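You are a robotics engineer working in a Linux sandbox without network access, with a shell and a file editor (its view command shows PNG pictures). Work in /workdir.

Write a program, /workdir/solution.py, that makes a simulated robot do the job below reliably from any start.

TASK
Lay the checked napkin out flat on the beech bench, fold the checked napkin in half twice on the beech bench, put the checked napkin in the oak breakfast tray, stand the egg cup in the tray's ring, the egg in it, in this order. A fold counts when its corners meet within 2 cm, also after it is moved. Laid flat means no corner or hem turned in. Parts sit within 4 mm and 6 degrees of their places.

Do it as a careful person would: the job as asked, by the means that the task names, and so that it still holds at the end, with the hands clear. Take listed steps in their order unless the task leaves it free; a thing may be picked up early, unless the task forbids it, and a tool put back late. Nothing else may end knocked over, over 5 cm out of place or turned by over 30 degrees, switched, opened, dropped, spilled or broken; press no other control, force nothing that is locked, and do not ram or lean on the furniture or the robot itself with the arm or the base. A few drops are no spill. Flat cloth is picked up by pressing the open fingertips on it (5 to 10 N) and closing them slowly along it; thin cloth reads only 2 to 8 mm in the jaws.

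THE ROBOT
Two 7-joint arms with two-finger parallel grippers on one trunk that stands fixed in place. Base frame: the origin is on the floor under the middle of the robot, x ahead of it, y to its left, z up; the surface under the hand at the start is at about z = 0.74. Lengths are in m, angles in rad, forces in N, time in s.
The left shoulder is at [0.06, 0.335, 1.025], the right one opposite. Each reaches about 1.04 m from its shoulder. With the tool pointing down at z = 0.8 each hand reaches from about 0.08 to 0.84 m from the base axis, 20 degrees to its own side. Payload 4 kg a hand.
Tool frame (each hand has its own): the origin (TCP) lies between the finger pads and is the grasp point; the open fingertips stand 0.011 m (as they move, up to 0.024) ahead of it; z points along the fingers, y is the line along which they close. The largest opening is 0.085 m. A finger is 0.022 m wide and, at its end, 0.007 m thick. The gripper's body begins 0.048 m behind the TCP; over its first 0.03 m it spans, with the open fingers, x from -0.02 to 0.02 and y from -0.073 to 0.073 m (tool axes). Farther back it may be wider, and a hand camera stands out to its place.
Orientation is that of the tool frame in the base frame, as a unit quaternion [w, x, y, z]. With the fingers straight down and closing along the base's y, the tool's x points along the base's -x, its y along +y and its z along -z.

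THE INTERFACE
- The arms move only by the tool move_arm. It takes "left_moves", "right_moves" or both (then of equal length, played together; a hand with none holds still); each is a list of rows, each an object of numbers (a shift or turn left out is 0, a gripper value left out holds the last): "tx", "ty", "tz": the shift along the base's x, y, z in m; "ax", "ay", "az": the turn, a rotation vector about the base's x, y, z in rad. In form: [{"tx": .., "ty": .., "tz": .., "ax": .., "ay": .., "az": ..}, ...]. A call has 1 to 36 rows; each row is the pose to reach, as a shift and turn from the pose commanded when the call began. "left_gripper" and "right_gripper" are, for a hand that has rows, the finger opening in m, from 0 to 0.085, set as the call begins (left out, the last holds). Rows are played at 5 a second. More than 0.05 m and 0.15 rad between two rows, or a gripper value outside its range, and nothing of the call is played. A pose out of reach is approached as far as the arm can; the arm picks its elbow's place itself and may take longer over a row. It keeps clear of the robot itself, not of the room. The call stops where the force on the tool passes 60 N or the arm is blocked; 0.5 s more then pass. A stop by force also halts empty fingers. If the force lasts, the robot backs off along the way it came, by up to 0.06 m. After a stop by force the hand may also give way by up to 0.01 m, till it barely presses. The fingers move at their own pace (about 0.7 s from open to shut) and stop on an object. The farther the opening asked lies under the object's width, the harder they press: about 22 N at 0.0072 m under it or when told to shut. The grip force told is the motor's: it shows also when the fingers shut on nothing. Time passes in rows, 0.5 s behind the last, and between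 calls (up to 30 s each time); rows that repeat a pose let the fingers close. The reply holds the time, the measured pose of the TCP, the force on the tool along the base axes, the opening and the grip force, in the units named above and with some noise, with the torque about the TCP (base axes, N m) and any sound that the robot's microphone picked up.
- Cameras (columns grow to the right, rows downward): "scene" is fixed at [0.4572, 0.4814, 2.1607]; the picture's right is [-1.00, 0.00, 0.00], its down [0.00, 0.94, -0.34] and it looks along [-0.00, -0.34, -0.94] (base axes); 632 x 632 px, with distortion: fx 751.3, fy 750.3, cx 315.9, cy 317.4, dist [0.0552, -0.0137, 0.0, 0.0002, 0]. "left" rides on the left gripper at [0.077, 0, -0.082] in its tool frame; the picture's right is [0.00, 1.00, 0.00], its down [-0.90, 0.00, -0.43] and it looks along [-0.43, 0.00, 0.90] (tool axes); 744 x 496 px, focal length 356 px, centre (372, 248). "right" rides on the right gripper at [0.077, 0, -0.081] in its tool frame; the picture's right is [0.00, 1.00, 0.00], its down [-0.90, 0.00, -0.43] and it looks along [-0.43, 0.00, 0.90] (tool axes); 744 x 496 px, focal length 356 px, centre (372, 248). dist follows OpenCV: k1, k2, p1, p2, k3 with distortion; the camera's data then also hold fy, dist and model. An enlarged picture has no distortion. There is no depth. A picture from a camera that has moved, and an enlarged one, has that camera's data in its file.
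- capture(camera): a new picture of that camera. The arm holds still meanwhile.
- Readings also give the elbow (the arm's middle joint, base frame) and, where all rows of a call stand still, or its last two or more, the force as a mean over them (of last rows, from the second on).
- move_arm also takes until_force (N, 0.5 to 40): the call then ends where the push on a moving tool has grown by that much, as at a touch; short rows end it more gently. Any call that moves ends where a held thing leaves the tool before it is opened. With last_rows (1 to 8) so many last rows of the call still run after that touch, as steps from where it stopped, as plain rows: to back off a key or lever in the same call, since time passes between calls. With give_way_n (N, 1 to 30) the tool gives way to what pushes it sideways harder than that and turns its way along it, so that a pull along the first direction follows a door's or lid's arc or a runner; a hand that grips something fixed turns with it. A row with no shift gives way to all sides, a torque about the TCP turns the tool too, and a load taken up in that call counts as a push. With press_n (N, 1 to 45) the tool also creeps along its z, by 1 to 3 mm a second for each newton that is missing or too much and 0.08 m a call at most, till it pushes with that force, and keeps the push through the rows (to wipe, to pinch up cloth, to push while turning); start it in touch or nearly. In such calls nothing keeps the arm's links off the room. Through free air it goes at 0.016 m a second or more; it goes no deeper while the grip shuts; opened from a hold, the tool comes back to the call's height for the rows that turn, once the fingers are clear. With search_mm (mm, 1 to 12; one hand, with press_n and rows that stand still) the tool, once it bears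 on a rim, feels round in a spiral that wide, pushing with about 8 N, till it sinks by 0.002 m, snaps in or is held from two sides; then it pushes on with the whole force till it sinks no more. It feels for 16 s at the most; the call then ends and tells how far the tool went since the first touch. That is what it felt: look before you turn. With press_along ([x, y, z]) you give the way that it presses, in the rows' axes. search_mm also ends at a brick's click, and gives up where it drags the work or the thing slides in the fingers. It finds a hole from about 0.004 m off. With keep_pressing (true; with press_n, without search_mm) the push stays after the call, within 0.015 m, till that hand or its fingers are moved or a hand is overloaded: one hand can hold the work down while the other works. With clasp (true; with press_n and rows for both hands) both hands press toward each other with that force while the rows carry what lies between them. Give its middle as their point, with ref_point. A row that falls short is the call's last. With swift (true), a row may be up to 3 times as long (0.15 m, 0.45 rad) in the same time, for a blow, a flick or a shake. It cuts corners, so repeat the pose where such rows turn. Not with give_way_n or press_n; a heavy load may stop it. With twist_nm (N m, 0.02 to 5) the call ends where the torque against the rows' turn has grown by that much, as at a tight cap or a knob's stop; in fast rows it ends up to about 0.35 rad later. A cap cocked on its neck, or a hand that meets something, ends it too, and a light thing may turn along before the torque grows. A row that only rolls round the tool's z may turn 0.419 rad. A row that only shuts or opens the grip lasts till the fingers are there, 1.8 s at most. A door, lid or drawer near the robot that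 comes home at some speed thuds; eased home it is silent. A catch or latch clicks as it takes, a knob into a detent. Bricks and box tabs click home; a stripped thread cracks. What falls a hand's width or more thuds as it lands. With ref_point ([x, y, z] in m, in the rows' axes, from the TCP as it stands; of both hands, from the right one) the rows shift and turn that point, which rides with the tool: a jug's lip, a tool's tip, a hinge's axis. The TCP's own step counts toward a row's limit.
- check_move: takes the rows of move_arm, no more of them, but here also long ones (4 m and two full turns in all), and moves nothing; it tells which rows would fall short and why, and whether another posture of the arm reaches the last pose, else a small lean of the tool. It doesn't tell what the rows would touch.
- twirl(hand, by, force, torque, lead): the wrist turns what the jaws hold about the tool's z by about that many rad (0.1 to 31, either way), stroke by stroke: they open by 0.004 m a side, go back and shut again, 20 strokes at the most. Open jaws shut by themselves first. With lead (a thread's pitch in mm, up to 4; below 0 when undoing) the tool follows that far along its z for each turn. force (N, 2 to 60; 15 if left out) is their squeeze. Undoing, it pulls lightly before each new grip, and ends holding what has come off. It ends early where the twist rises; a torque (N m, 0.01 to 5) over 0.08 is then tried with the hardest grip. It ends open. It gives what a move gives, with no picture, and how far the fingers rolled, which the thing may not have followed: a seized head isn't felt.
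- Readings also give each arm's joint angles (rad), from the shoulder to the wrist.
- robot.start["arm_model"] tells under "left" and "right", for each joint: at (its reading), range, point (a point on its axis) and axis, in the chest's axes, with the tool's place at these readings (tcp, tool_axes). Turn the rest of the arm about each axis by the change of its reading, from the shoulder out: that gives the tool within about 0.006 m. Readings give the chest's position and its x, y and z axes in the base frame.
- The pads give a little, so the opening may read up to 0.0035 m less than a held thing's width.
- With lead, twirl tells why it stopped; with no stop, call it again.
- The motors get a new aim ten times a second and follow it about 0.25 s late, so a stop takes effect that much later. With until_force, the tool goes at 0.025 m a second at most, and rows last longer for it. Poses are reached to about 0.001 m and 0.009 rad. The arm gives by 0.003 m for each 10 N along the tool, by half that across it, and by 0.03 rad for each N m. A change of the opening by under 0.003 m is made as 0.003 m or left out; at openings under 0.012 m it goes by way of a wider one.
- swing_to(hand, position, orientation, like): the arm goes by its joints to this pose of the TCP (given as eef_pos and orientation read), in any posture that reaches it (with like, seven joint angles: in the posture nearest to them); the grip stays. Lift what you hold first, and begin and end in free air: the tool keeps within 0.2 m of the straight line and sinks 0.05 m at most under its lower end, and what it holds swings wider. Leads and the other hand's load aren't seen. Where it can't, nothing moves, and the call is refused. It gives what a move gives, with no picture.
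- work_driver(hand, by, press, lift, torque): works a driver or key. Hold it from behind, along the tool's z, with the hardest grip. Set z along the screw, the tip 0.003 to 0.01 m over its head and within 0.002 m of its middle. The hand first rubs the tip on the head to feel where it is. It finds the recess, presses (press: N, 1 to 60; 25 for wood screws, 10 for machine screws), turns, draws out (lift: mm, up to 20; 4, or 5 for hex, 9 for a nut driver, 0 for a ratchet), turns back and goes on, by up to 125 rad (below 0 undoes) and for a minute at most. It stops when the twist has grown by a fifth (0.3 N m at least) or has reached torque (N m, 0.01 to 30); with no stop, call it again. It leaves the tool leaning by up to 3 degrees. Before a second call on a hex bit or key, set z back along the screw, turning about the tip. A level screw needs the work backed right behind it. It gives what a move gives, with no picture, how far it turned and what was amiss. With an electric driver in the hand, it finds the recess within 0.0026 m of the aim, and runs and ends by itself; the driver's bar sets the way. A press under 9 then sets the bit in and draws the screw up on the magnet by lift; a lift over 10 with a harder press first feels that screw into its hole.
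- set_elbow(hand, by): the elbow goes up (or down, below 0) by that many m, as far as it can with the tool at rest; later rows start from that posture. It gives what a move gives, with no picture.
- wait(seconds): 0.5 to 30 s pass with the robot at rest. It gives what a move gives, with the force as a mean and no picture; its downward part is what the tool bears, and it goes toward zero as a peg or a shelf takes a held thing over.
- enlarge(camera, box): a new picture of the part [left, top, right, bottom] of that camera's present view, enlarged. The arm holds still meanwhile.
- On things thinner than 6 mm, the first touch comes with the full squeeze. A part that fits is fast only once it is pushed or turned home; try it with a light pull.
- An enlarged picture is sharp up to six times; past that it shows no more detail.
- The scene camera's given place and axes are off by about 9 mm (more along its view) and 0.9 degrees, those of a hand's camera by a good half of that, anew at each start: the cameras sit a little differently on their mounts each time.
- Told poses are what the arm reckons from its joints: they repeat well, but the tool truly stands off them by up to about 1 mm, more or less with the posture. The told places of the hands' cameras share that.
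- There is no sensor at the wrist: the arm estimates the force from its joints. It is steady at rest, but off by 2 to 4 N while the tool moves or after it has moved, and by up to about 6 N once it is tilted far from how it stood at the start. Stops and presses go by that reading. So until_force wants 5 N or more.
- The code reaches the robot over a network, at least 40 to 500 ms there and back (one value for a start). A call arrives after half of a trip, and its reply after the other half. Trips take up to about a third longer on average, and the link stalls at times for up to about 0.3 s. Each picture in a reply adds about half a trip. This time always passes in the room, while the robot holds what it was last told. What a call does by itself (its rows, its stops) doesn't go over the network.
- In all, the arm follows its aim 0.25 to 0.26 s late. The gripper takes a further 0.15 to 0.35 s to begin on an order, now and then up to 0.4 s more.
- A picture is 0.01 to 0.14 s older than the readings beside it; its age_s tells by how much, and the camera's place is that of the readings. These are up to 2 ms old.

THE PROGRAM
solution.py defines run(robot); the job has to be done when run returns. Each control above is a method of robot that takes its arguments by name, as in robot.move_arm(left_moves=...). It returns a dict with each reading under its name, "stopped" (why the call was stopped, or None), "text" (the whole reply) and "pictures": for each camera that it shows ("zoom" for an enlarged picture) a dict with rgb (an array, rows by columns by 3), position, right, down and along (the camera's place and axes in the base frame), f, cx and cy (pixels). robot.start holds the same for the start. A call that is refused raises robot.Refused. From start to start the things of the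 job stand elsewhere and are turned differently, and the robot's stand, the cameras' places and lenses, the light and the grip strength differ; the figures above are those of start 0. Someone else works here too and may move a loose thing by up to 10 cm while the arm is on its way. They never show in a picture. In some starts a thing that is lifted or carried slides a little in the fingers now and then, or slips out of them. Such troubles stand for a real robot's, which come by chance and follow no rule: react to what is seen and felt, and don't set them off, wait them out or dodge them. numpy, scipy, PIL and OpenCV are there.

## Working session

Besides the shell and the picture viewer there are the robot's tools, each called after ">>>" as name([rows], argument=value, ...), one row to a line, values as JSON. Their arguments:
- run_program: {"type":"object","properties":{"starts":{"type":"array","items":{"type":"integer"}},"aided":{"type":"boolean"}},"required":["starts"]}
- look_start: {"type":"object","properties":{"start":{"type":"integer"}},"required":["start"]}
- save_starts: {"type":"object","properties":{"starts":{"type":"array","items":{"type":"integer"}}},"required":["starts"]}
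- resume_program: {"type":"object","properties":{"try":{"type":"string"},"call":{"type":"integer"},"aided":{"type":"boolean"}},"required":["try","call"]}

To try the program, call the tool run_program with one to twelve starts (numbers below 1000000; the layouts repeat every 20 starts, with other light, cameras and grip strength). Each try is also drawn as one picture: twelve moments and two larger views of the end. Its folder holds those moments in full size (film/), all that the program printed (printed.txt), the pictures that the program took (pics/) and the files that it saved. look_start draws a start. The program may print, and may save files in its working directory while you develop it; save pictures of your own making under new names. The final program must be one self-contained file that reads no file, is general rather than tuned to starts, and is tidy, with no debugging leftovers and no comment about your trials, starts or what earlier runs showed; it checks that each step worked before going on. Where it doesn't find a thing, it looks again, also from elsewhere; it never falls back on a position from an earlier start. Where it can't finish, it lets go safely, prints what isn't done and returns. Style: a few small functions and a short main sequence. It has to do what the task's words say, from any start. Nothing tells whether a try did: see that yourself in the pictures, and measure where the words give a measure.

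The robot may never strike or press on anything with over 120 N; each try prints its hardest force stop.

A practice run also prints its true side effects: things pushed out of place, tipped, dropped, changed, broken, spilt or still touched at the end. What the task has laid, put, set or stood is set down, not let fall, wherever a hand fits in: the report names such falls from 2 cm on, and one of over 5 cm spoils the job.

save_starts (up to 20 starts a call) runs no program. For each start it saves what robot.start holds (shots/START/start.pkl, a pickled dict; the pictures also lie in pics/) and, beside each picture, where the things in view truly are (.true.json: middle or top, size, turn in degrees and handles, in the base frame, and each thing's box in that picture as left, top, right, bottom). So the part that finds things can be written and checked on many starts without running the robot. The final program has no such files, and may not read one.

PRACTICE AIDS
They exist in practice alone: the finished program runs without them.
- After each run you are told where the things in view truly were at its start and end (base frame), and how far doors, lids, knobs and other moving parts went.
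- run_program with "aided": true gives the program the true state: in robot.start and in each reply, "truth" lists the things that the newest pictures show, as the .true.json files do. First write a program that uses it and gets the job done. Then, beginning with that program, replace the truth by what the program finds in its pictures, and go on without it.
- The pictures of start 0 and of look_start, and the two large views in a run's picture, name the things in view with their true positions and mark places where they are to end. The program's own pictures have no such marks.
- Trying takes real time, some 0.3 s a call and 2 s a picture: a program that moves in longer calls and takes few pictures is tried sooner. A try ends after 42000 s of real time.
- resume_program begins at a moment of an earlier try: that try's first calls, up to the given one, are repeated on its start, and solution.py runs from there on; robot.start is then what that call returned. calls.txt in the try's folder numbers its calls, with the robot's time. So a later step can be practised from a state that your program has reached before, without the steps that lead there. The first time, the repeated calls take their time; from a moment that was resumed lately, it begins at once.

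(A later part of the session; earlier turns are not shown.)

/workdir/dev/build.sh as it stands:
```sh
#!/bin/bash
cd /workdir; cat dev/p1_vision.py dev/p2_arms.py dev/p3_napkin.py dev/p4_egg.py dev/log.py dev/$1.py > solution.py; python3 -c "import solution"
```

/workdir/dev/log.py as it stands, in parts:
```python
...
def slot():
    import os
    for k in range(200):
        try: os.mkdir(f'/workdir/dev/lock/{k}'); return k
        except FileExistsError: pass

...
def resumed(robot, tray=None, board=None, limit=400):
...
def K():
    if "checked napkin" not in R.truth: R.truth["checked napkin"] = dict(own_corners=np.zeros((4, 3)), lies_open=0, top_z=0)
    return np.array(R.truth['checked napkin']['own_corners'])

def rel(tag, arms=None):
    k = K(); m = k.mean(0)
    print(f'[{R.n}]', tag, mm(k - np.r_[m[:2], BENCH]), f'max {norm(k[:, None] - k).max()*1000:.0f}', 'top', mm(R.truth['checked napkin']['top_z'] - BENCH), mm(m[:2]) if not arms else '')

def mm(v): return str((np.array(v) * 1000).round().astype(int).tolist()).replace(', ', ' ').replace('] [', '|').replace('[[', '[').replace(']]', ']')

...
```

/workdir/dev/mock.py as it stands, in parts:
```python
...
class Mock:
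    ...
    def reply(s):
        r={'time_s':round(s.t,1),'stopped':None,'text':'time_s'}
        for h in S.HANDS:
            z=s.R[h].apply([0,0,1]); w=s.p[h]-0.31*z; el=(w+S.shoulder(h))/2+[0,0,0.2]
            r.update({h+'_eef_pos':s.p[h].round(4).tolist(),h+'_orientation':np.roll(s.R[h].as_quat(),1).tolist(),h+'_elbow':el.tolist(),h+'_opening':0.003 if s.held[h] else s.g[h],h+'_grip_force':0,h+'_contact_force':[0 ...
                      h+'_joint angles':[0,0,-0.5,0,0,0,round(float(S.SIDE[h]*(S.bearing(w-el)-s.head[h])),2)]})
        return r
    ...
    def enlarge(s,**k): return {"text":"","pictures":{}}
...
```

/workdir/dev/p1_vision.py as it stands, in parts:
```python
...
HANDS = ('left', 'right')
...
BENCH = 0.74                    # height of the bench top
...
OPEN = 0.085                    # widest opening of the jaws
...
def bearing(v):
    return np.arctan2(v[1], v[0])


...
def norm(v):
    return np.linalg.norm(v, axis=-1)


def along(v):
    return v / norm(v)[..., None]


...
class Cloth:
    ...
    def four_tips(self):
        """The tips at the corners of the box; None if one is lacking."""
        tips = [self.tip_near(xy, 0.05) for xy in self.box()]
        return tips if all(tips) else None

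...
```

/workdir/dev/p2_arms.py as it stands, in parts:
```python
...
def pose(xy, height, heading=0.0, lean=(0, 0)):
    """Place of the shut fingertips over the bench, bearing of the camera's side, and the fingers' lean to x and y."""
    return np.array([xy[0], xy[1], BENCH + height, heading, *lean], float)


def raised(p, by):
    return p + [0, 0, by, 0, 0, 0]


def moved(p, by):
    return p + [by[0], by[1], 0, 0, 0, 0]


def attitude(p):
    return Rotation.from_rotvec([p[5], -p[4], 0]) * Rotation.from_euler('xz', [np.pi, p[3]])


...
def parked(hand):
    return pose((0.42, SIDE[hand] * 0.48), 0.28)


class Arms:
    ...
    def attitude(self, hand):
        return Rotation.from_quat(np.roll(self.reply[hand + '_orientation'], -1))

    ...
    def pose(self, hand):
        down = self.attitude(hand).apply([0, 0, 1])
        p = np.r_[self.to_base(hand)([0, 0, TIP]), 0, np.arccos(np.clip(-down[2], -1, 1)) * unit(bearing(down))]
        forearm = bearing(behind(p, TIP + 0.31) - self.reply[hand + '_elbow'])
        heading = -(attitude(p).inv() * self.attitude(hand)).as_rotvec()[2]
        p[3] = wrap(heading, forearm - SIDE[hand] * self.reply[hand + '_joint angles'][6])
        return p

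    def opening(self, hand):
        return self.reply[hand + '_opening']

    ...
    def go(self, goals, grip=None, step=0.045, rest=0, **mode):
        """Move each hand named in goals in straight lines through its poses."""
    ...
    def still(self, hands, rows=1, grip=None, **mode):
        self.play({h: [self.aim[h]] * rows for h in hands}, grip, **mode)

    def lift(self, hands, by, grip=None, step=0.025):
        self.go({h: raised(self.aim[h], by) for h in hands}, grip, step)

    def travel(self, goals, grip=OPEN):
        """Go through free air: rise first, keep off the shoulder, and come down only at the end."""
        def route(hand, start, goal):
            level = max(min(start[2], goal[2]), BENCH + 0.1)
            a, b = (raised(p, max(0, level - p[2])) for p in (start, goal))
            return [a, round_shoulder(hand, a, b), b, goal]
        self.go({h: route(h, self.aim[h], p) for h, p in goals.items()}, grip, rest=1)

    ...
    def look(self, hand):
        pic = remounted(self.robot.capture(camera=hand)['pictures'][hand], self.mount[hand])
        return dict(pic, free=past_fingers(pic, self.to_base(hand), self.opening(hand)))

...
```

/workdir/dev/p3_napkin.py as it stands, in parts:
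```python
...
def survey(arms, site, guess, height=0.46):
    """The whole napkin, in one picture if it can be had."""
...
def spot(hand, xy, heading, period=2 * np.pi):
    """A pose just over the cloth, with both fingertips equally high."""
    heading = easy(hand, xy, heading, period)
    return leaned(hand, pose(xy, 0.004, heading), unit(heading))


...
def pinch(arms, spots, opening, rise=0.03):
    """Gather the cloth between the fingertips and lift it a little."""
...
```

```bash
cd /workdir; cat > dev/x20.py <<'E'

def order(cloth):
    return cloth.four_tips()

def idx(xy):
    return np.argsort(norm(K()[:, :2] - xy))[:2]

def run(robot):
    arms, site = resumed(robot)
    cloth = survey(arms, site, np.array([0.5, site.y]), 0.36)
    rel('fold 1')
    nl, nr, fr, fl = cloth.four_tips()
    ik, io = idx(nr.xy), idx(nl.xy)
    b, e = along(fl.xy - fr.xy), along(fr.xy - nr.xy)
    p = spot('left', fr.xy + 0.019 * b - 0.016 * e, bearing(e))
    arms.travel({'left': raised(p, 0.1), 'right': parked('right')})
    pinch(arms, {'left': p}, 0.044)
    k = nr.xy
    arms.go({'left': [pose(k + s * e + a * b, h, p[3]) for s, a, h in ((0.15, 0.03, 0.075), (0.09, 0.04, 0.135), (0, 0.05, 0.175), (0, 0.05, 0.22))]}, step=0.025, rest=2)
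    E = arms.aim['left'].copy()
    arms.travel({'right': pose(E[:2] + (0, -0.12), 0.14, np.pi / 2, (0, 1.1))})
    arms.look('left'); arms.look('right')
    print('hang', mm(K()[ik] - E[:3]), mm(E[:3]), arms.opening('left'))
    kk = K()[ik].mean(0)
    lean = 1.2
    z = np.array([0, np.sin(lean), -np.cos(lean)]); x = np.array([0, np.cos(lean), np.sin(lean)])
    g = np.r_[kk + 0.025 * z + 0.01 * x, np.pi / 2, 0, lean]
    arms.go({'right': g - np.r_[0.05 * z, 0, 0, 0]}, 0.06, rest=2); arms.look('right')
    arms.go({'right': g}, step=0.015, rest=2); arms.look('right')
    arms.still(['right'], 3, 0.0); arms.look('left'); arms.look('right')
    def in_tool(): return mm(arms.attitude('right').inv().apply(K()[ik] - arms.aim['right'][:3]))
    print('grasp', in_tool(), arms.opening('right'))
    y0, xk, span = site.y - 0.06, 0.42, 0.15
    def both(y, h, lr, ll=0, sp=0.3):
        return {'right': pose((xk, y), h, 0, (sp, lr)), 'left': pose((xk + span, y), h, 0, (0, ll))}
    ym = (g[1] + y0) / 2
    mid = {'right': pose((0.41, ym), 0.21, np.pi / 4, (0.15, 0.7)), 'left': pose((0.41 + 0.09, ym + 0.06), 0.28, 0, (0, -0.1))}
    top = both(y0 + 0.05, 0.39, 0.2, -0.2)
    arms.go({h: [mid[h], top[h]] for h in HANDS}, step=0.03, rest=3)
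    R.enlarge(camera='scene', box=[180, 110, 460, 390]); arms.look('right')
    print('top', in_tool(), mm(K()[io] - arms.aim['right'][:3]), [arms.opening(h) for h in HANDS])
    path = [both(y0 - 0.0, 0.37, 0.0, -0.3), both(y0 + 0.02, 0.345, -0.1, -0.3), both(y0 + 0.07, 0.31, -0.2, -0.3), both(y0 + 0.23, 0.16, -0.2, -0.2)]
    arms.go({h: [q[h] for q in path] for h in HANDS}, step=0.03, rest=2)
    arms.look('left'); arms.look('right')
    print('laid', mm(K()[io] - [xk, y0, BENCH]), in_tool())
    path = [both(y0 + 0.18, 0.16, 0.1, 0), both(y0 + 0.1, 0.125, 0.4, 0.1)]
    arms.go({h: [q[h] for q in path] for h in HANDS}, step=0.03, rest=2)
    arms.look('left'); arms.look('right')
    print('arc', mm(K()[io] - [xk, y0, BENCH]), in_tool())
    t = K()[io].mean(0)
    xk, y0 = t[0] + 0.012, t[1] + 0.025
    path = [both(y0 + 0.03, 0.07, 0.6, 0.2), both(y0, 0.014, 0.7, 0.2)]
    arms.go({h: [q[h] for q in path] for h in HANDS}, step=0.02, rest=2)
    arms.look('left'); arms.look('right'); rel('down'); print(in_tool())
    arms.still(HANDS, 2, 0.012)
    arms.go({h: [raised(moved(arms.aim[h], (0, -a)), b) for a, b in ((0.03, 0.008), (0.05, 0.05))] for h in HANDS}, step=0.015)
    survey(arms, site, np.array([xk + 0.08, y0 + 0.07]), 0.26); rel('fold 2')
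E
dev/build.sh x20; ls runs | tail -5; cat dev/last.sh; cat dev/m.py
```

```text
101_start114
102_start114
103_start114
104_start114
105_start100
#!/bin/bash
# montage of the last N pictures (zoom + right) of the newest run
D=$(ls -d runs/* | tail -1); P=$D/pics
python3 dev/m.py /tmp/a.png 3 ${2:-0.5} $(ls $P/*zoom.png | tail -${1:-8}) $(ls $P/*_left.png | tail -1)
import sys
from PIL import Image, ImageDraw
out=sys.argv[1]; cols=int(sys.argv[2]); sc=float(sys.argv[3]); fs=sys.argv[4:]
ims=[Image.open(f).convert('RGB') for f in fs]
w=max(i.width for i in ims); h=max(i.height for i in ims)
W=Image.new('RGB',(w*cols,h*((len(ims)+cols-1)//cols)))
for k,(i,f) in enumerate(zip(ims,fs)):
    ImageDraw.Draw(i).text((4,2),'/'.join(f.split('/')[-3:]).replace('/pics',''),fill=(255,255,0),font_size=int(14/sc))
    W.paste(i,((k%cols)*w,(k//cols)*h))
W.resize((int(W.width*sc),int(W.height*sc)),Image.LANCZOS).save(out)
```

>>> resume_program(try="079_start100", call=121, aided=true)

```text
start 100: the program ran to its end; ended at 321 s after 40 calls; force stops 0; side effects: none; picture: runs/106_start100/film.png
truly, at the start (base frame, m): checked napkin middle [0.657, -0.38, 0.758], its own corners [[0.707, -0.352, 0.74], [0.75, -0.432, 0.742], [0.629, -0.442, 0.74], [0.566, -0.248, 0.741]], 27% lying open; beech bench top [0.685, 0.14, 0.74], turned -90.0 degrees; oak breakfast tray top [0.543, 0.32, 0.746], turned -90.0 degrees; egg cup middle [0.405, -0.386, 0.771], turned 0.0 degrees; boiled egg middle [0.405, -0.296, 0.777], turned 0.0 degrees; egg board middle [0.405, -0.341, 0.752], turned 0.0 degrees; oak breakfast tray middle [0.505, 0.32, 0.751], turned -90.0 degrees
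truly, at the end (base frame, m): checked napkin middle [0.543, -0.01, 0.751], its own corners [[0.503, 0.02, 0.759], [0.503, -0.033, 0.741], [0.409, -0.11, 0.741], [0.46, -0.074, 0.742]], 28% lying open; beech bench top [0.685, 0.14, 0.74], turned -90.0 degrees; oak breakfast tray top [0.543, 0.32, 0.746], turned -90.0 degrees; egg cup middle [0.405, -0.386, 0.771], turned 0.0 degrees; boiled egg middle [0.405, -0.296, 0.777], turned 0.0 degrees; egg board middle [0.405, -0.341, 0.752], turned 0.0 degrees; oak breakfast tray middle [0.505, 0.32, 0.751], turned -90.0 degrees
[5] t=264 seen 0.50 [5] fold 1 [1 -186 6|-1 187 2|-1 188 1|1 -188 2] max 376 top 7 [460 -27]
hang [11 -24 -129|-16 -48 -108] [459 -165 960] 0.0048
grasp [-15 1 -3|2 -6 1] 0.0017
top [-17 -1 -5|51 42 131] [5 -9 -360|126 32 -375] [0.0048, 0.0017]
laid [-4 -30 1|84 52 1] [-17 0 -5|15 -6 108]
arc [-4 -30 1|84 52 1] [-16 -1 -5|23 17 116]
[36] down [32 67 18|35 9 1|-55 -69 1|-12 -7 13] max 162 top 49 [468 -43]
[-16 0 -4|20 -55 51]
[40] t=321 seen 0.28 [40] fold 2 [34 69 19|34 16 1|-60 -61 1|-9 -25 2] max 161 top 48 [469 -49]
```

```bash
cd /workdir; ls runs/106_start100/pics | tail -22; python3 dev/m.py /tmp/a.png 3 0.65 $(ls runs/106_start100/pics/*.png | tail -17 | head -9)
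```

```text
179_left.json
179_left.png
180_right.json
180_right.png
182_zoom.json
182_zoom.png
183_right.json
183_right.png
186_left.json
186_left.png
187_right.json
187_right.png
189_left.json
189_left.png
190_right.json
190_right.png
192_left.json
192_left.png
193_right.json
193_right.png
197_left.json
197_left.png
```

View /tmp/a.png

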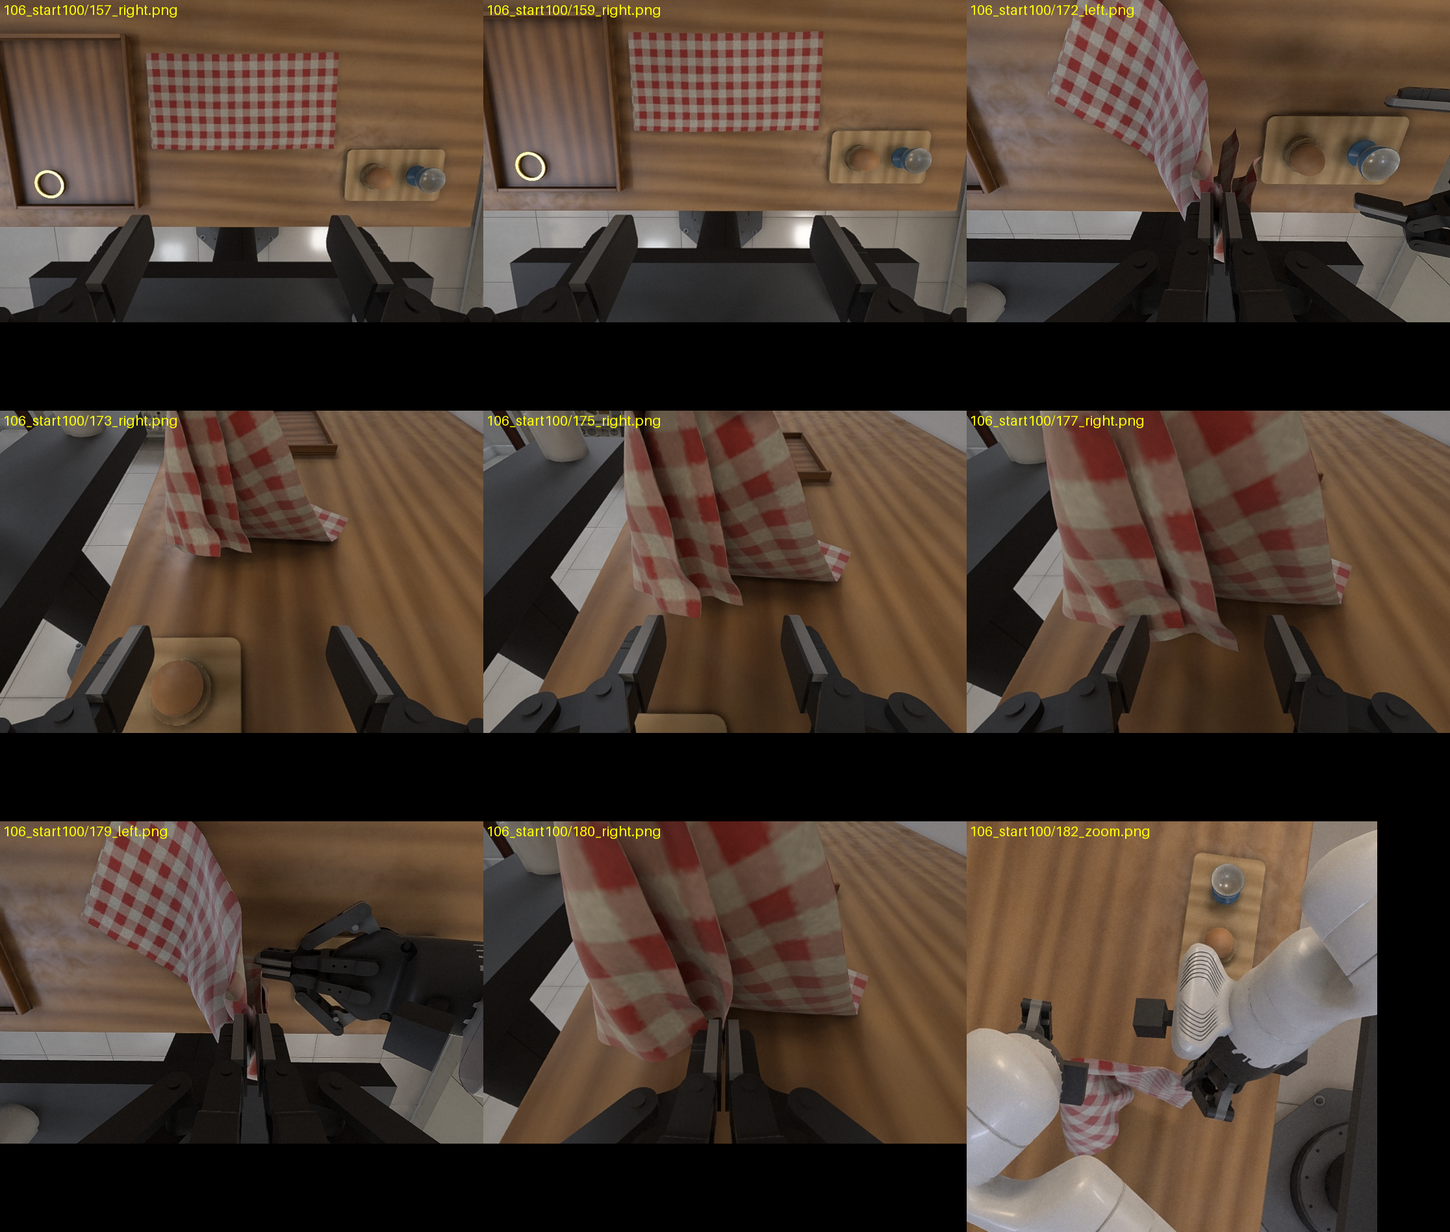

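```bash
cd /workdir; sed -n 118,124p runs/105_start100/calls.txt | cut -c1-150; cat > dev/x21.py <<'E'

def idx(xy):
    return np.argsort(norm(K()[:, :2] - xy))[:2]

def lower_tip(xy, b, lean, opening, heading, h=0.0015):
    """pose such that the lower finger's inner tip edge is at xy and its outer edge h over the bench"""
    z = np.r_[np.sin(lean) * b, -np.cos(lean)]; up = np.r_[np.cos(lean) * b, np.sin(lean)]
    tip = np.r_[xy, BENCH + h + 0.007 * np.sin(lean)]
    return np.r_[tip + opening / 2 * up + 0.013 * (opening / OPEN) ** 3 * z, heading, lean * b]

def run(robot):
    arms, site = resumed(robot)
    cloth = survey(arms, site, np.array([0.5, site.y]), 0.36)
    rel('fold 1')
    nl, nr, fr, fl = cloth.four_tips()
    ik, io = idx(fr.xy), idx(fl.xy); K0 = K()
    b, e = along(nl.xy - nr.xy), along(nr.xy - fr.xy)
    p = spot('left', nr.xy + 0.019 * b - 0.016 * e, bearing(e))
    k = fr.xy; head = bearing(-e); lean = 0.95; op = 0.05
    arms.travel({'left': raised(p, 0.1), 'right': parked('right')})
    pinch(arms, {'left': p}, 0.044)
    T = lambda s, a, h=0.0015: lower_tip(k + s * e + a * b, b, lean, op, head, h)
    arms.travel({'right': T(0.06, -0.03, 0.02)}, op)
    def show(tag):
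        arms.look('right'); print(f'[{R.n}]', tag, mm((K() - K0)[ik]), arms.reply['right_contact_force'])
    show('nip')
    for s, a, h in ((0.16, 0.02, 0.055), (0.15, 0.02, 0.08), (0.135, 0.02, 0.1)):
        arms.go({'left': pose(k + s * e + a * b, h, p[3], (0, -0.2))}, step=0.02, rest=2); show(f'up {h}')
    arms.go({'right': [T(0.06, -0.02), T(0.06, 0.025)]}, step=0.012, rest=2); show('in')
    arms.go({'right': T(0.035, 0.025)}, step=0.008, rest=2); show('slide')
    arms.go({'right': T(0.016, 0.025)}, step=0.008, rest=2); show('slide')
    arms.still(['right'], 3, 0.0); show('shut')
    def in_tool(): return mm(arms.attitude('right').inv().apply(K()[ik] - arms.aim['right'][:3]))
    print('grasp', in_tool(), arms.opening('right'))
    arms.lift(['right'], 0.05); show('lift')
    print('grasp', in_tool(), arms.opening('right'))
E
dev/build.sh x21
```

```text
118 255.6 s move_arm
119 256.9 s move_arm
120 261.1 s move_arm
121 261.2 s capture
122 267.0 s move_arm
123 269.3 s move_arm
124 270.2 s move_arm
```

>>> resume_program(try="105_start100", call=121, aided=true)

```text
start 100: the program ran to its end; ended at 300 s after 32 calls; force stops 0; side effects: napkin is still touched; picture: runs/107_start100/film.png
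truly, at the start (base frame, m): checked napkin middle [0.657, -0.38, 0.758], its own corners [[0.707, -0.352, 0.74], [0.75, -0.432, 0.742], [0.629, -0.442, 0.74], [0.566, -0.248, 0.741]], 27% lying open; beech bench top [0.685, 0.14, 0.74], turned -90.0 degrees; oak breakfast tray top [0.543, 0.32, 0.746], turned -90.0 degrees; egg cup middle [0.405, -0.386, 0.771], turned 0.0 degrees; boiled egg middle [0.405, -0.296, 0.777], turned 0.0 degrees; egg board middle [0.405, -0.341, 0.752], turned 0.0 degrees; oak breakfast tray middle [0.505, 0.32, 0.751], turned -90.0 degrees
truly, at the end (base frame, m): checked napkin middle [0.495, -0.052, 0.759], its own corners [[0.56, -0.197, 0.741], [0.562, 0.135, 0.741], [0.564, 0.135, 0.742], [0.545, -0.223, 0.741]], 43% lying open; beech bench top [0.685, 0.14, 0.74], turned -90.0 degrees; oak breakfast tray top [0.543, 0.32, 0.746], turned -90.0 degrees; egg cup middle [0.405, -0.386, 0.771], turned 0.0 degrees; boiled egg middle [0.405, -0.296, 0.777], turned 0.0 degrees; egg board middle [0.405, -0.341, 0.752], turned 0.0 degrees
[6] t=267 seen 0.51 [6] fold 1 [1 -187 1|-2 187 1|0 187 2|2 -188 2] max 375 top 7 [583 -25]
[16] nip [-12 -13 0|-8 -12 0] [1.0, -0.3, 3.5]
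[18] up 0.055 [-16 -13 0|-10 -13 0] [1.0, -0.3, 3.4]
[20] up 0.08 [-27 -17 1|-20 -18 0] [1.0, -0.4, 3.4]
[22] up 0.1 [-34 -19 1|-27 -20 0] [1.0, -0.3, 3.5]
[24] in [-57 26 0|-57 23 0] [1.7, -1.3, 3.2]
[26] slide [-36 36 0|-44 22 0] [0.1, -1.7, 1.7]
[28] slide [-23 30 -1|-36 16 0] [-0.5, -0.1, 2.6]
[30] shut [-39 2 -1|-28 15 0] [-0.5, -0.2, 2.6]
grasp [-24 44 -18|-14 36 -7] 0.0
[32] lift [-40 -10 -1|-24 15 0] [1.2, 0.8, 2.3]
grasp [-25 92 1|-10 77 22] 0.0
```

```bash
cd /workdir; D=$(ls -d runs/* | tail -1); python3 dev/m.py /tmp/a.png 3 0.65 $(ls $D/pics/*.png | tail -9)
```

```text
(no output)
```

View /tmp/a.png

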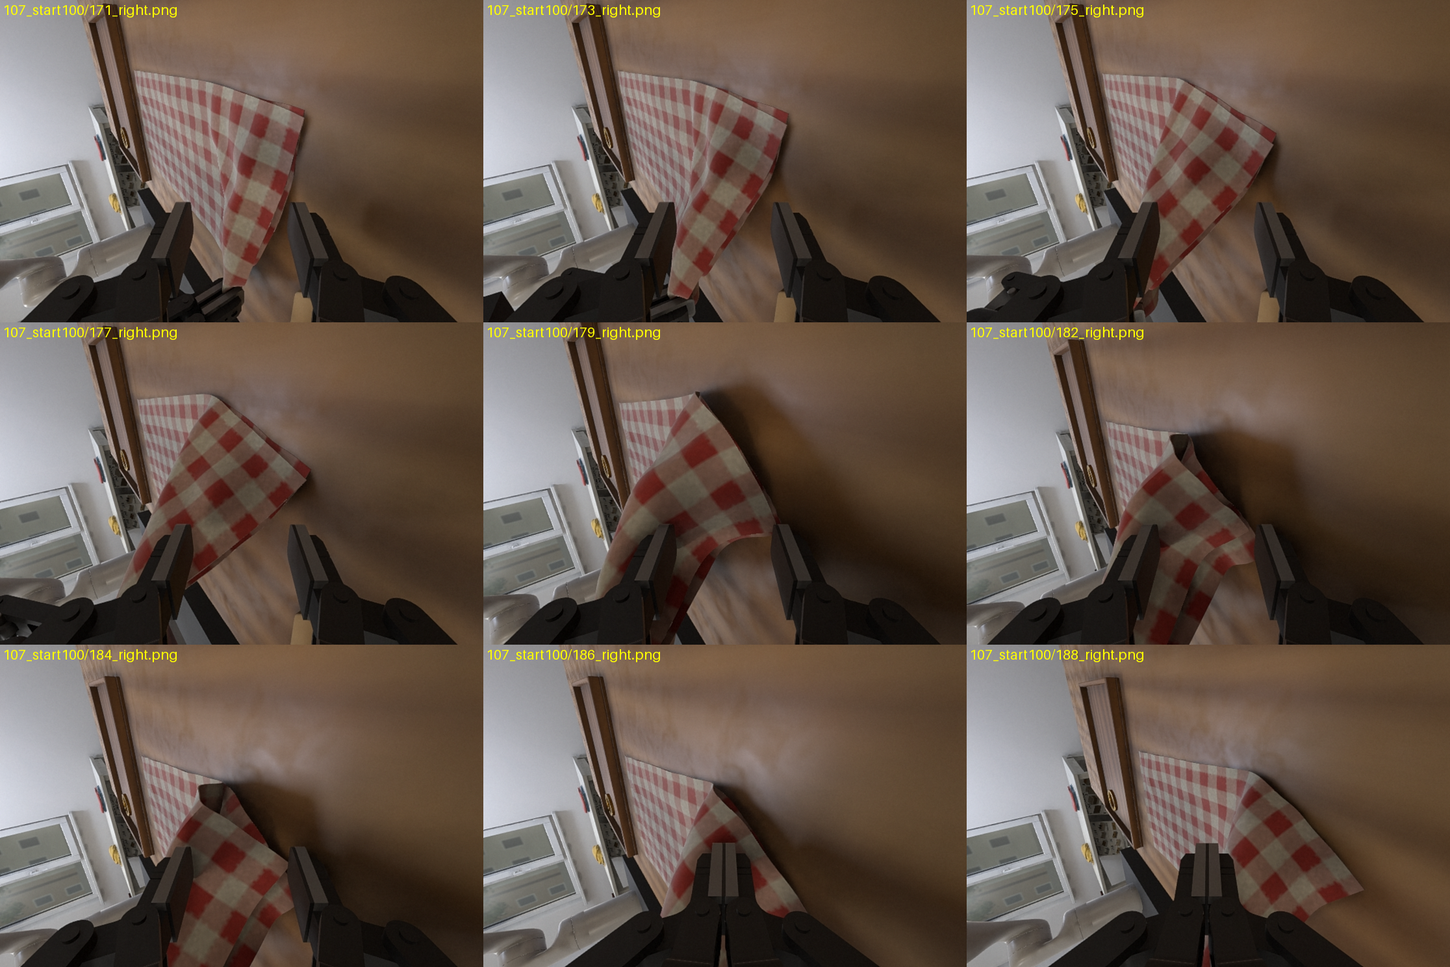

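```bash
cd /workdir; rm -rf dev/lock; mkdir dev/lock; cat > dev/x22.py <<'E'

def idx(xy):
    return np.argsort(norm(K()[:, :2] - xy))[:2]

def run(robot):
    arms, site = resumed(robot); v = slot()
    cloth = survey(arms, site, np.array([0.5, site.y]), 0.36)
    nl, nr, fr, fl = cloth.four_tips()
    ik, io = idx(fr.xy), idx(fl.xy); K0 = K()
    b, e = along(nl.xy - nr.xy), along(nr.xy - fr.xy)
    p = spot('left', nr.xy + 0.019 * b - 0.016 * e, bearing(e))
    k = fr.xy
    arms.travel({'left': raised(p, 0.1), 'right': parked('right')})
    pinch(arms, {'left': p}, 0.044, 0.008)
    arms.travel({'right': pose(k + 0.05 * e - 0.09 * b, 0.09, np.pi / 2, (0, 0.8))})
    def show(tag):
        arms.look('right'); print(f'[{R.n}]', tag, mm((K() - K0)[ik]), mm((K() - K0)[io]))
    show('nip')
    path = [[(0.171, 0.05, 0.035, 0.3), (0.171, 0.08, 0.055, 0.5), (0.171, 0.12, 0.07, 0.7), (0.171, 0.17, 0.075, 0.7), (0.171, 0.22, 0.075, 0.7), (0.171, 0.28, 0.06, 0.7), (0.171, 0.33, 0.04, 0.7), (0.171, 0.37, 0.02, 0.7)],
            [(0.165, 0.05, 0.035, 0.3), (0.155, 0.075, 0.06, 0.5), (0.14, 0.1, 0.085, 0.7), (0.125, 0.125, 0.105, 0.7), (0.11, 0.15, 0.12, 0.7), (0.11, 0.18, 0.13, 0.7), (0.11, 0.21, 0.14, 0.7), (0.11, 0.24, 0.14, 0.7)]][v]
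    for s, a, h, l in path:
        arms.go({'left': pose(k + s * e + a * b, h, p[3], (0, -l))}, step=0.015, rest=1); show(mm([s, a, h]))
E
dev/build.sh x22
```

```text
(no output)
```

>>> resume_program(try="105_start100", call=121, aided=true)

```text
start 100: the program ran to its end; ended at 304 s after 32 calls; force stops 0; side effects: napkin is still touched; picture: runs/108_start100/film.png
truly, at the start (base frame, m): checked napkin middle [0.657, -0.38, 0.758], its own corners [[0.707, -0.352, 0.74], [0.75, -0.432, 0.742], [0.629, -0.442, 0.74], [0.566, -0.248, 0.741]], 27% lying open; beech bench top [0.685, 0.14, 0.74], turned -90.0 degrees; oak breakfast tray top [0.543, 0.32, 0.746], turned -90.0 degrees; egg cup middle [0.405, -0.386, 0.771], turned 0.0 degrees; boiled egg middle [0.405, -0.296, 0.777], turned 0.0 degrees; egg board middle [0.405, -0.341, 0.752], turned 0.0 degrees; oak breakfast tray middle [0.505, 0.32, 0.751], turned -90.0 degrees
truly, at the end (base frame, m): checked napkin middle [0.484, 0.072, 0.746], its own corners [[0.513, 0.054, 0.743], [0.568, 0.142, 0.741], [0.57, 0.141, 0.741], [0.514, 0.058, 0.744]], 23% lying open; beech bench top [0.685, 0.14, 0.74], turned -90.0 degrees; oak breakfast tray top [0.543, 0.32, 0.746], turned -90.0 degrees; egg cup middle [0.405, -0.386, 0.771], turned 0.0 degrees; boiled egg middle [0.405, -0.296, 0.777], turned 0.0 degrees; egg board middle [0.405, -0.341, 0.752], turned 0.0 degrees; oak breakfast tray middle [0.505, 0.32, 0.751], turned -90.0 degrees
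[6] t=267 seen 0.51 [16] nip [-15 -21 0|-8 -20 0] [-14 -21 -1|-13 -20 0]
[18] [171 50 35] [-37 -14 0|-30 -16 0] [-14 -21 -1|-13 -20 0]
[20] [171 80 55] [-60 8 1|-54 3 0] [-14 -21 -1|-13 -20 0]
[22] [171 120 70] [-90 47 0|-84 42 0] [-14 -21 -1|-13 -20 0]
[24] [171 170 75] [-91 94 3|-87 90 0] [-14 -21 -1|-13 -20 0]
[26] [171 220 75] [-82 143 12|-83 140 13] [-14 -21 -1|-13 -20 0]
[28] [171 280 60] [-82 195 6|-84 194 6] [-13 -21 -1|-13 -20 0]
[30] [171 330 40] [-78 237 2|-79 234 2] [-13 -21 -1|-13 -20 0]
[32] [171 370 20] [-71 271 2|-71 266 2] [-13 -21 -1|-13 -20 0]
```

>>> resume_program(try="105_start100", call=121, aided=true)

```text
start 100: the program ran to its end; ended at 305 s after 32 calls; force stops 0; side effects: napkin is still touched; picture: runs/109_start100/film.png
truly, at the start (base frame, m): checked napkin middle [0.657, -0.38, 0.758], its own corners [[0.707, -0.352, 0.74], [0.75, -0.432, 0.742], [0.629, -0.442, 0.74], [0.566, -0.248, 0.741]], 27% lying open; beech bench top [0.685, 0.14, 0.74], turned -90.0 degrees; oak breakfast tray top [0.543, 0.32, 0.746], turned -90.0 degrees; egg cup middle [0.405, -0.386, 0.771], turned 0.0 degrees; boiled egg middle [0.405, -0.296, 0.777], turned 0.0 degrees; egg board middle [0.405, -0.341, 0.752], turned 0.0 degrees; oak breakfast tray middle [0.505, 0.32, 0.751], turned -90.0 degrees
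truly, at the end (base frame, m): checked napkin middle [0.5, 0.03, 0.77], its own corners [[0.542, -0.014, 0.754], [0.573, 0.149, 0.741], [0.575, 0.149, 0.742], [0.539, -0.019, 0.76]], 27% lying open; beech bench top [0.685, 0.14, 0.74], turned -90.0 degrees; oak breakfast tray top [0.543, 0.32, 0.746], turned -90.0 degrees; egg cup middle [0.405, -0.386, 0.771], turned 0.0 degrees; boiled egg middle [0.405, -0.296, 0.777], turned 0.0 degrees; egg board middle [0.405, -0.341, 0.752], turned 0.0 degrees; oak breakfast tray middle [0.505, 0.32, 0.751], turned -90.0 degrees
[6] t=267 seen 0.51 [16] nip [-6 -13 0|-4 -12 0] [-8 -13 0|-8 -13 0]
[18] [165 50 35] [-15 -10 4|-11 -12 2] [-8 -13 0|-8 -13 0]
[20] [155 75 60] [-33 0 0|-30 -5 0] [-8 -13 0|-8 -13 0]
[22] [140 100 85] [-48 20 3|-47 14 0] [-8 -13 0|-8 -13 0]
[24] [125 125 105] [-59 50 5|-58 49 0] [-8 -13 0|-8 -13 0]
[26] [110 150 120] [-58 79 14|-55 79 8] [-8 -13 0|-8 -13 0]
[28] [110 180 130] [-47 122 16|-45 120 13] [-8 -13 0|-8 -13 0]
[30] [110 210 140] [-46 163 21|-40 163 18] [-8 -13 0|-8 -13 0]
[32] [110 240 140] [-46 194 18|-42 199 13] [-8 -13 0|-8 -13 0]
```

```bash
cd /workdir; python3 dev/m.py /tmp/a.png 4 0.55 $(for D in $(ls -d runs/* | tail -2); do ls $D/pics/*.png | tail -8; done)
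```

```text
(no output)
```

View /tmp/a.png

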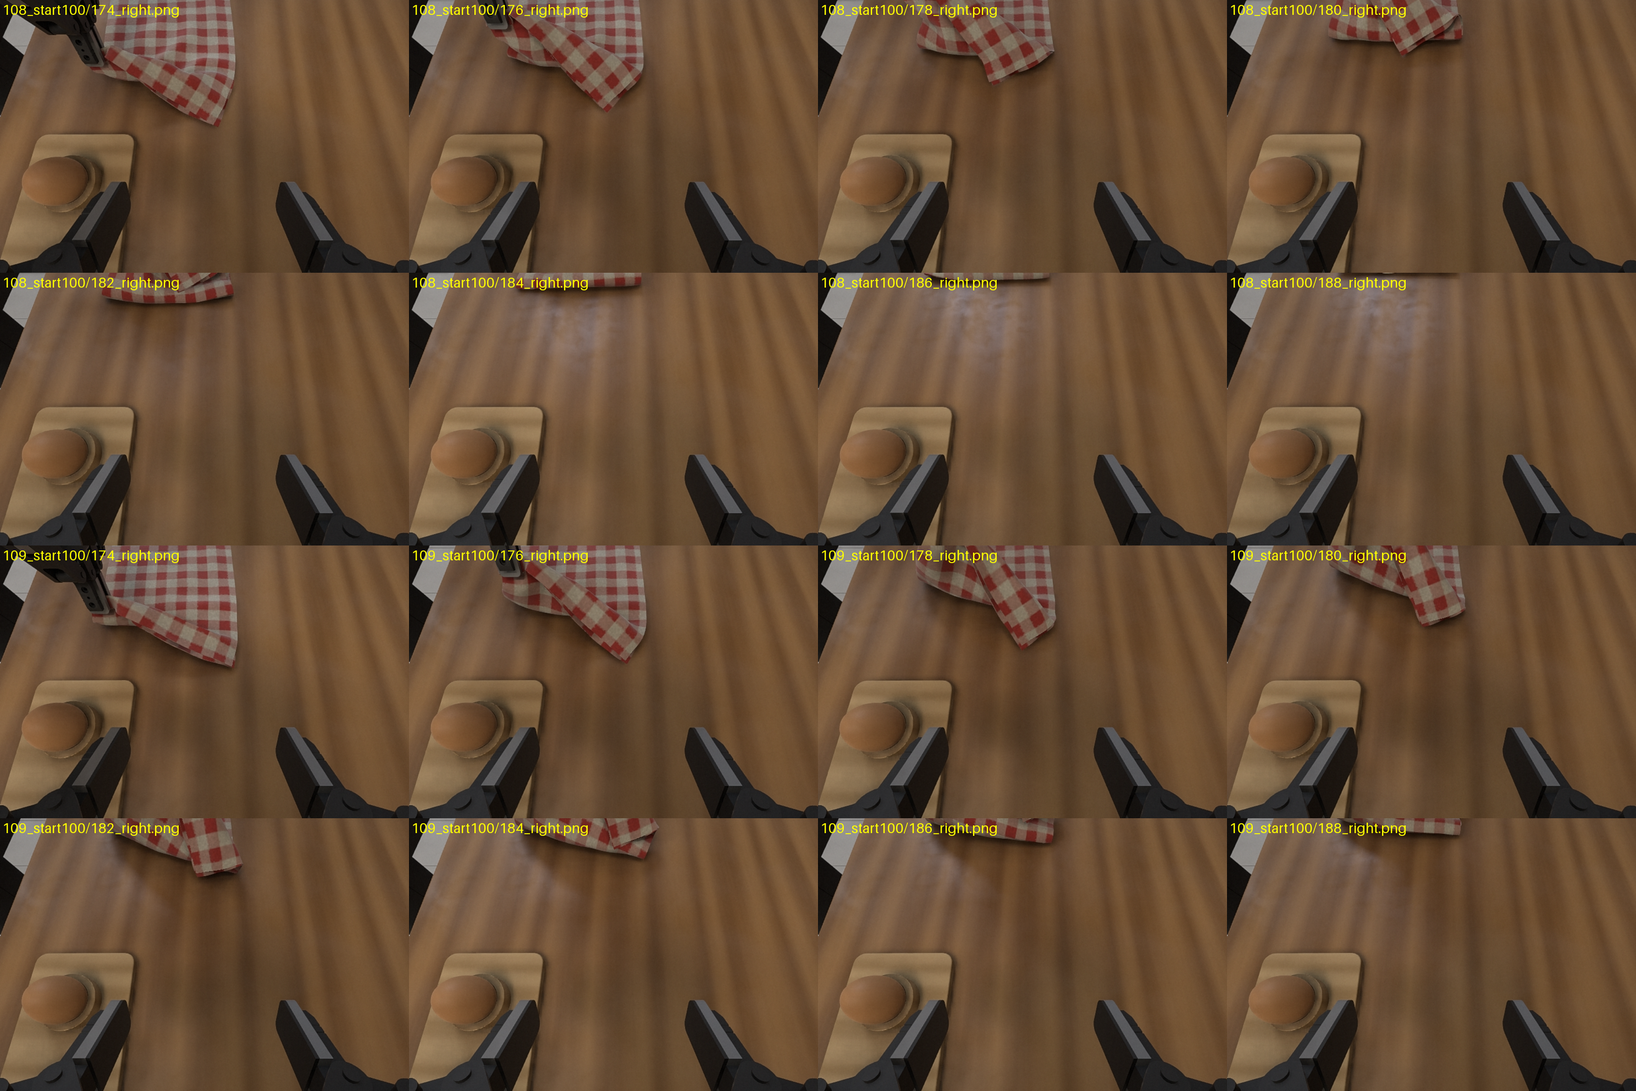

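```bash
cd /workdir; rm -rf dev/lock; mkdir dev/lock; cat > dev/x23.py <<'E'

def run(robot):
    arms, site = resumed(robot); v = slot()
    cloth = survey(arms, site, np.array([0.5, site.y]), 0.36)
    nl, nr, fr, fl = cloth.four_tips(); K0 = K()
    b, e = along(fl.xy - fr.xy), along(fr.xy - nr.xy)
    c, m = (fl.xy + fr.xy) / 2, (nl.xy + nr.xy) / 2
    p = spot('left', c - 0.016 * e, bearing(e))
    arms.travel({'left': raised(p, 0.1), 'right': parked('right')})
    pinch(arms, {'left': p}, [0.04, 0.07][v], 0.008)
    arms.travel({'right': pose(m - 0.03 * e, 0.04, 0, (0.85, 0))})
    def show(tag):
        arms.look('right'); print(f'[{R.n}]', tag, mm(K() - K0), arms.opening('left'))
    show('nip')
    for s, h in ((0, 0.03), (0, 0.05), (0, 0.07), (0, 0.09), (0, 0.11), (0.03, 0.11), (0.03, 0.04)):
        arms.go({'left': pose(p[:2] + s * e, h, p[3])}, step=0.015, rest=1); show(mm([s, h]))
E
dev/build.sh x23
```

```text
(no output)
```

>>> resume_program(try="079_start100", call=121, aided=true)

```text
start 100: the program ran to its end; ended at 298 s after 29 calls; force stops 0; side effects: napkin is still touched; picture: runs/110_start100/film.png
truly, at the start (base frame, m): checked napkin middle [0.657, -0.38, 0.758], its own corners [[0.707, -0.352, 0.74], [0.75, -0.432, 0.742], [0.629, -0.442, 0.74], [0.566, -0.248, 0.741]], 27% lying open; beech bench top [0.685, 0.14, 0.74], turned -90.0 degrees; oak breakfast tray top [0.543, 0.32, 0.746], turned -90.0 degrees; egg cup middle [0.405, -0.386, 0.771], turned 0.0 degrees; boiled egg middle [0.405, -0.296, 0.777], turned 0.0 degrees; egg board middle [0.405, -0.341, 0.752], turned 0.0 degrees; oak breakfast tray middle [0.505, 0.32, 0.751], turned -90.0 degrees
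truly, at the end (base frame, m): checked napkin middle [0.605, -0.024, 0.749], its own corners [[0.514, -0.14, 0.746], [0.52, 0.1, 0.742], [0.52, 0.101, 0.741], [0.514, -0.143, 0.743]], 32% lying open; beech bench top [0.685, 0.14, 0.74], turned -90.0 degrees; oak breakfast tray top [0.543, 0.32, 0.746], turned -90.0 degrees; egg cup middle [0.405, -0.386, 0.771], turned 0.0 degrees; boiled egg middle [0.405, -0.296, 0.777], turned 0.0 degrees; egg board middle [0.405, -0.341, 0.752], turned 0.0 degrees; oak breakfast tray middle [0.505, 0.32, 0.751], turned -90.0 degrees
[5] t=264 seen 0.50 [15] nip [13 5 1|16 -4 1|16 -4 0|13 5 1] 0.0048
[17] [0 30] [16 7 1|19 -6 1|19 -6 0|16 7 1] 0.0048
[19] [0 50] [23 12 1|26 -10 1|25 -10 0|23 11 1] 0.0048
[21] [0 70] [31 21 1|35 -19 1|35 -19 0|31 20 1] 0.0048
[23] [0 90] [40 33 1|44 -29 0|43 -29 0|40 32 1] 0.0048
[25] [0 110] [51 51 1|57 -43 0|57 -43 0|51 51 1] 0.0048
[27] [30 110] [55 75 1|62 -63 0|61 -63 0|55 74 1] 0.0048
[29] [30 40] [54 73 0|61 -60 0|61 -60 0|54 72 1] 0.0048
```

>>> resume_program(try="079_start100", call=121, aided=true)

```text
start 100: the program ran to its end; ended at 297 s after 29 calls; force stops 0; side effects: napkin is still touched; picture: runs/111_start100/film.png
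truly, at the start (base frame, m): checked napkin middle [0.657, -0.38, 0.758], its own corners [[0.707, -0.352, 0.74], [0.75, -0.432, 0.742], [0.629, -0.442, 0.74], [0.566, -0.248, 0.741]], 27% lying open; beech bench top [0.685, 0.14, 0.74], turned -90.0 degrees; oak breakfast tray top [0.543, 0.32, 0.746], turned -90.0 degrees; egg cup middle [0.405, -0.386, 0.771], turned 0.0 degrees; boiled egg middle [0.405, -0.296, 0.777], turned 0.0 degrees; egg board middle [0.405, -0.341, 0.752], turned 0.0 degrees; oak breakfast tray middle [0.505, 0.32, 0.751], turned -90.0 degrees
truly, at the end (base frame, m): checked napkin middle [0.609, -0.023, 0.754], its own corners [[0.519, -0.116, 0.747], [0.535, 0.093, 0.742], [0.534, 0.094, 0.741], [0.519, -0.118, 0.743]], 27% lying open; beech bench top [0.685, 0.14, 0.74], turned -90.0 degrees; oak breakfast tray top [0.543, 0.32, 0.746], turned -90.0 degrees; egg cup middle [0.405, -0.386, 0.771], turned 0.0 degrees; boiled egg middle [0.405, -0.296, 0.777], turned 0.0 degrees; egg board middle [0.405, -0.341, 0.752], turned 0.0 degrees; oak breakfast tray middle [0.505, 0.32, 0.751], turned -90.0 degrees
[5] t=264 seen 0.50 [15] nip [30 7 1|30 -7 1|30 -7 0|30 8 1] 0.0036
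[17] [0 30] [32 11 0|34 -10 1|34 -10 0|32 11 1] 0.0036
[19] [0 50] [36 19 0|40 -17 1|39 -16 0|37 19 1] 0.0036
[21] [0 70] [42 29 0|48 -25 1|47 -25 0|43 29 0] 0.0036
[23] [0 90] [48 42 -1|57 -35 1|56 -35 0|49 42 0] 0.0036
[25] [0 110] [52 69 -1|70 -48 0|70 -48 0|53 69 0] 0.0036
[27] [30 110] [59 98 0|76 -68 0|75 -68 0|59 98 1] 0.0036
[29] [30 40] [59 97 1|76 -67 0|75 -67 0|59 97 1] 0.0036
```

```bash
cd /workdir; python3 dev/m.py /tmp/a.png 4 0.55 $(for D in $(ls -d runs/* | tail -2); do ls $D/pics/*.png | tail -8; done)
```

```text
(no output)
```

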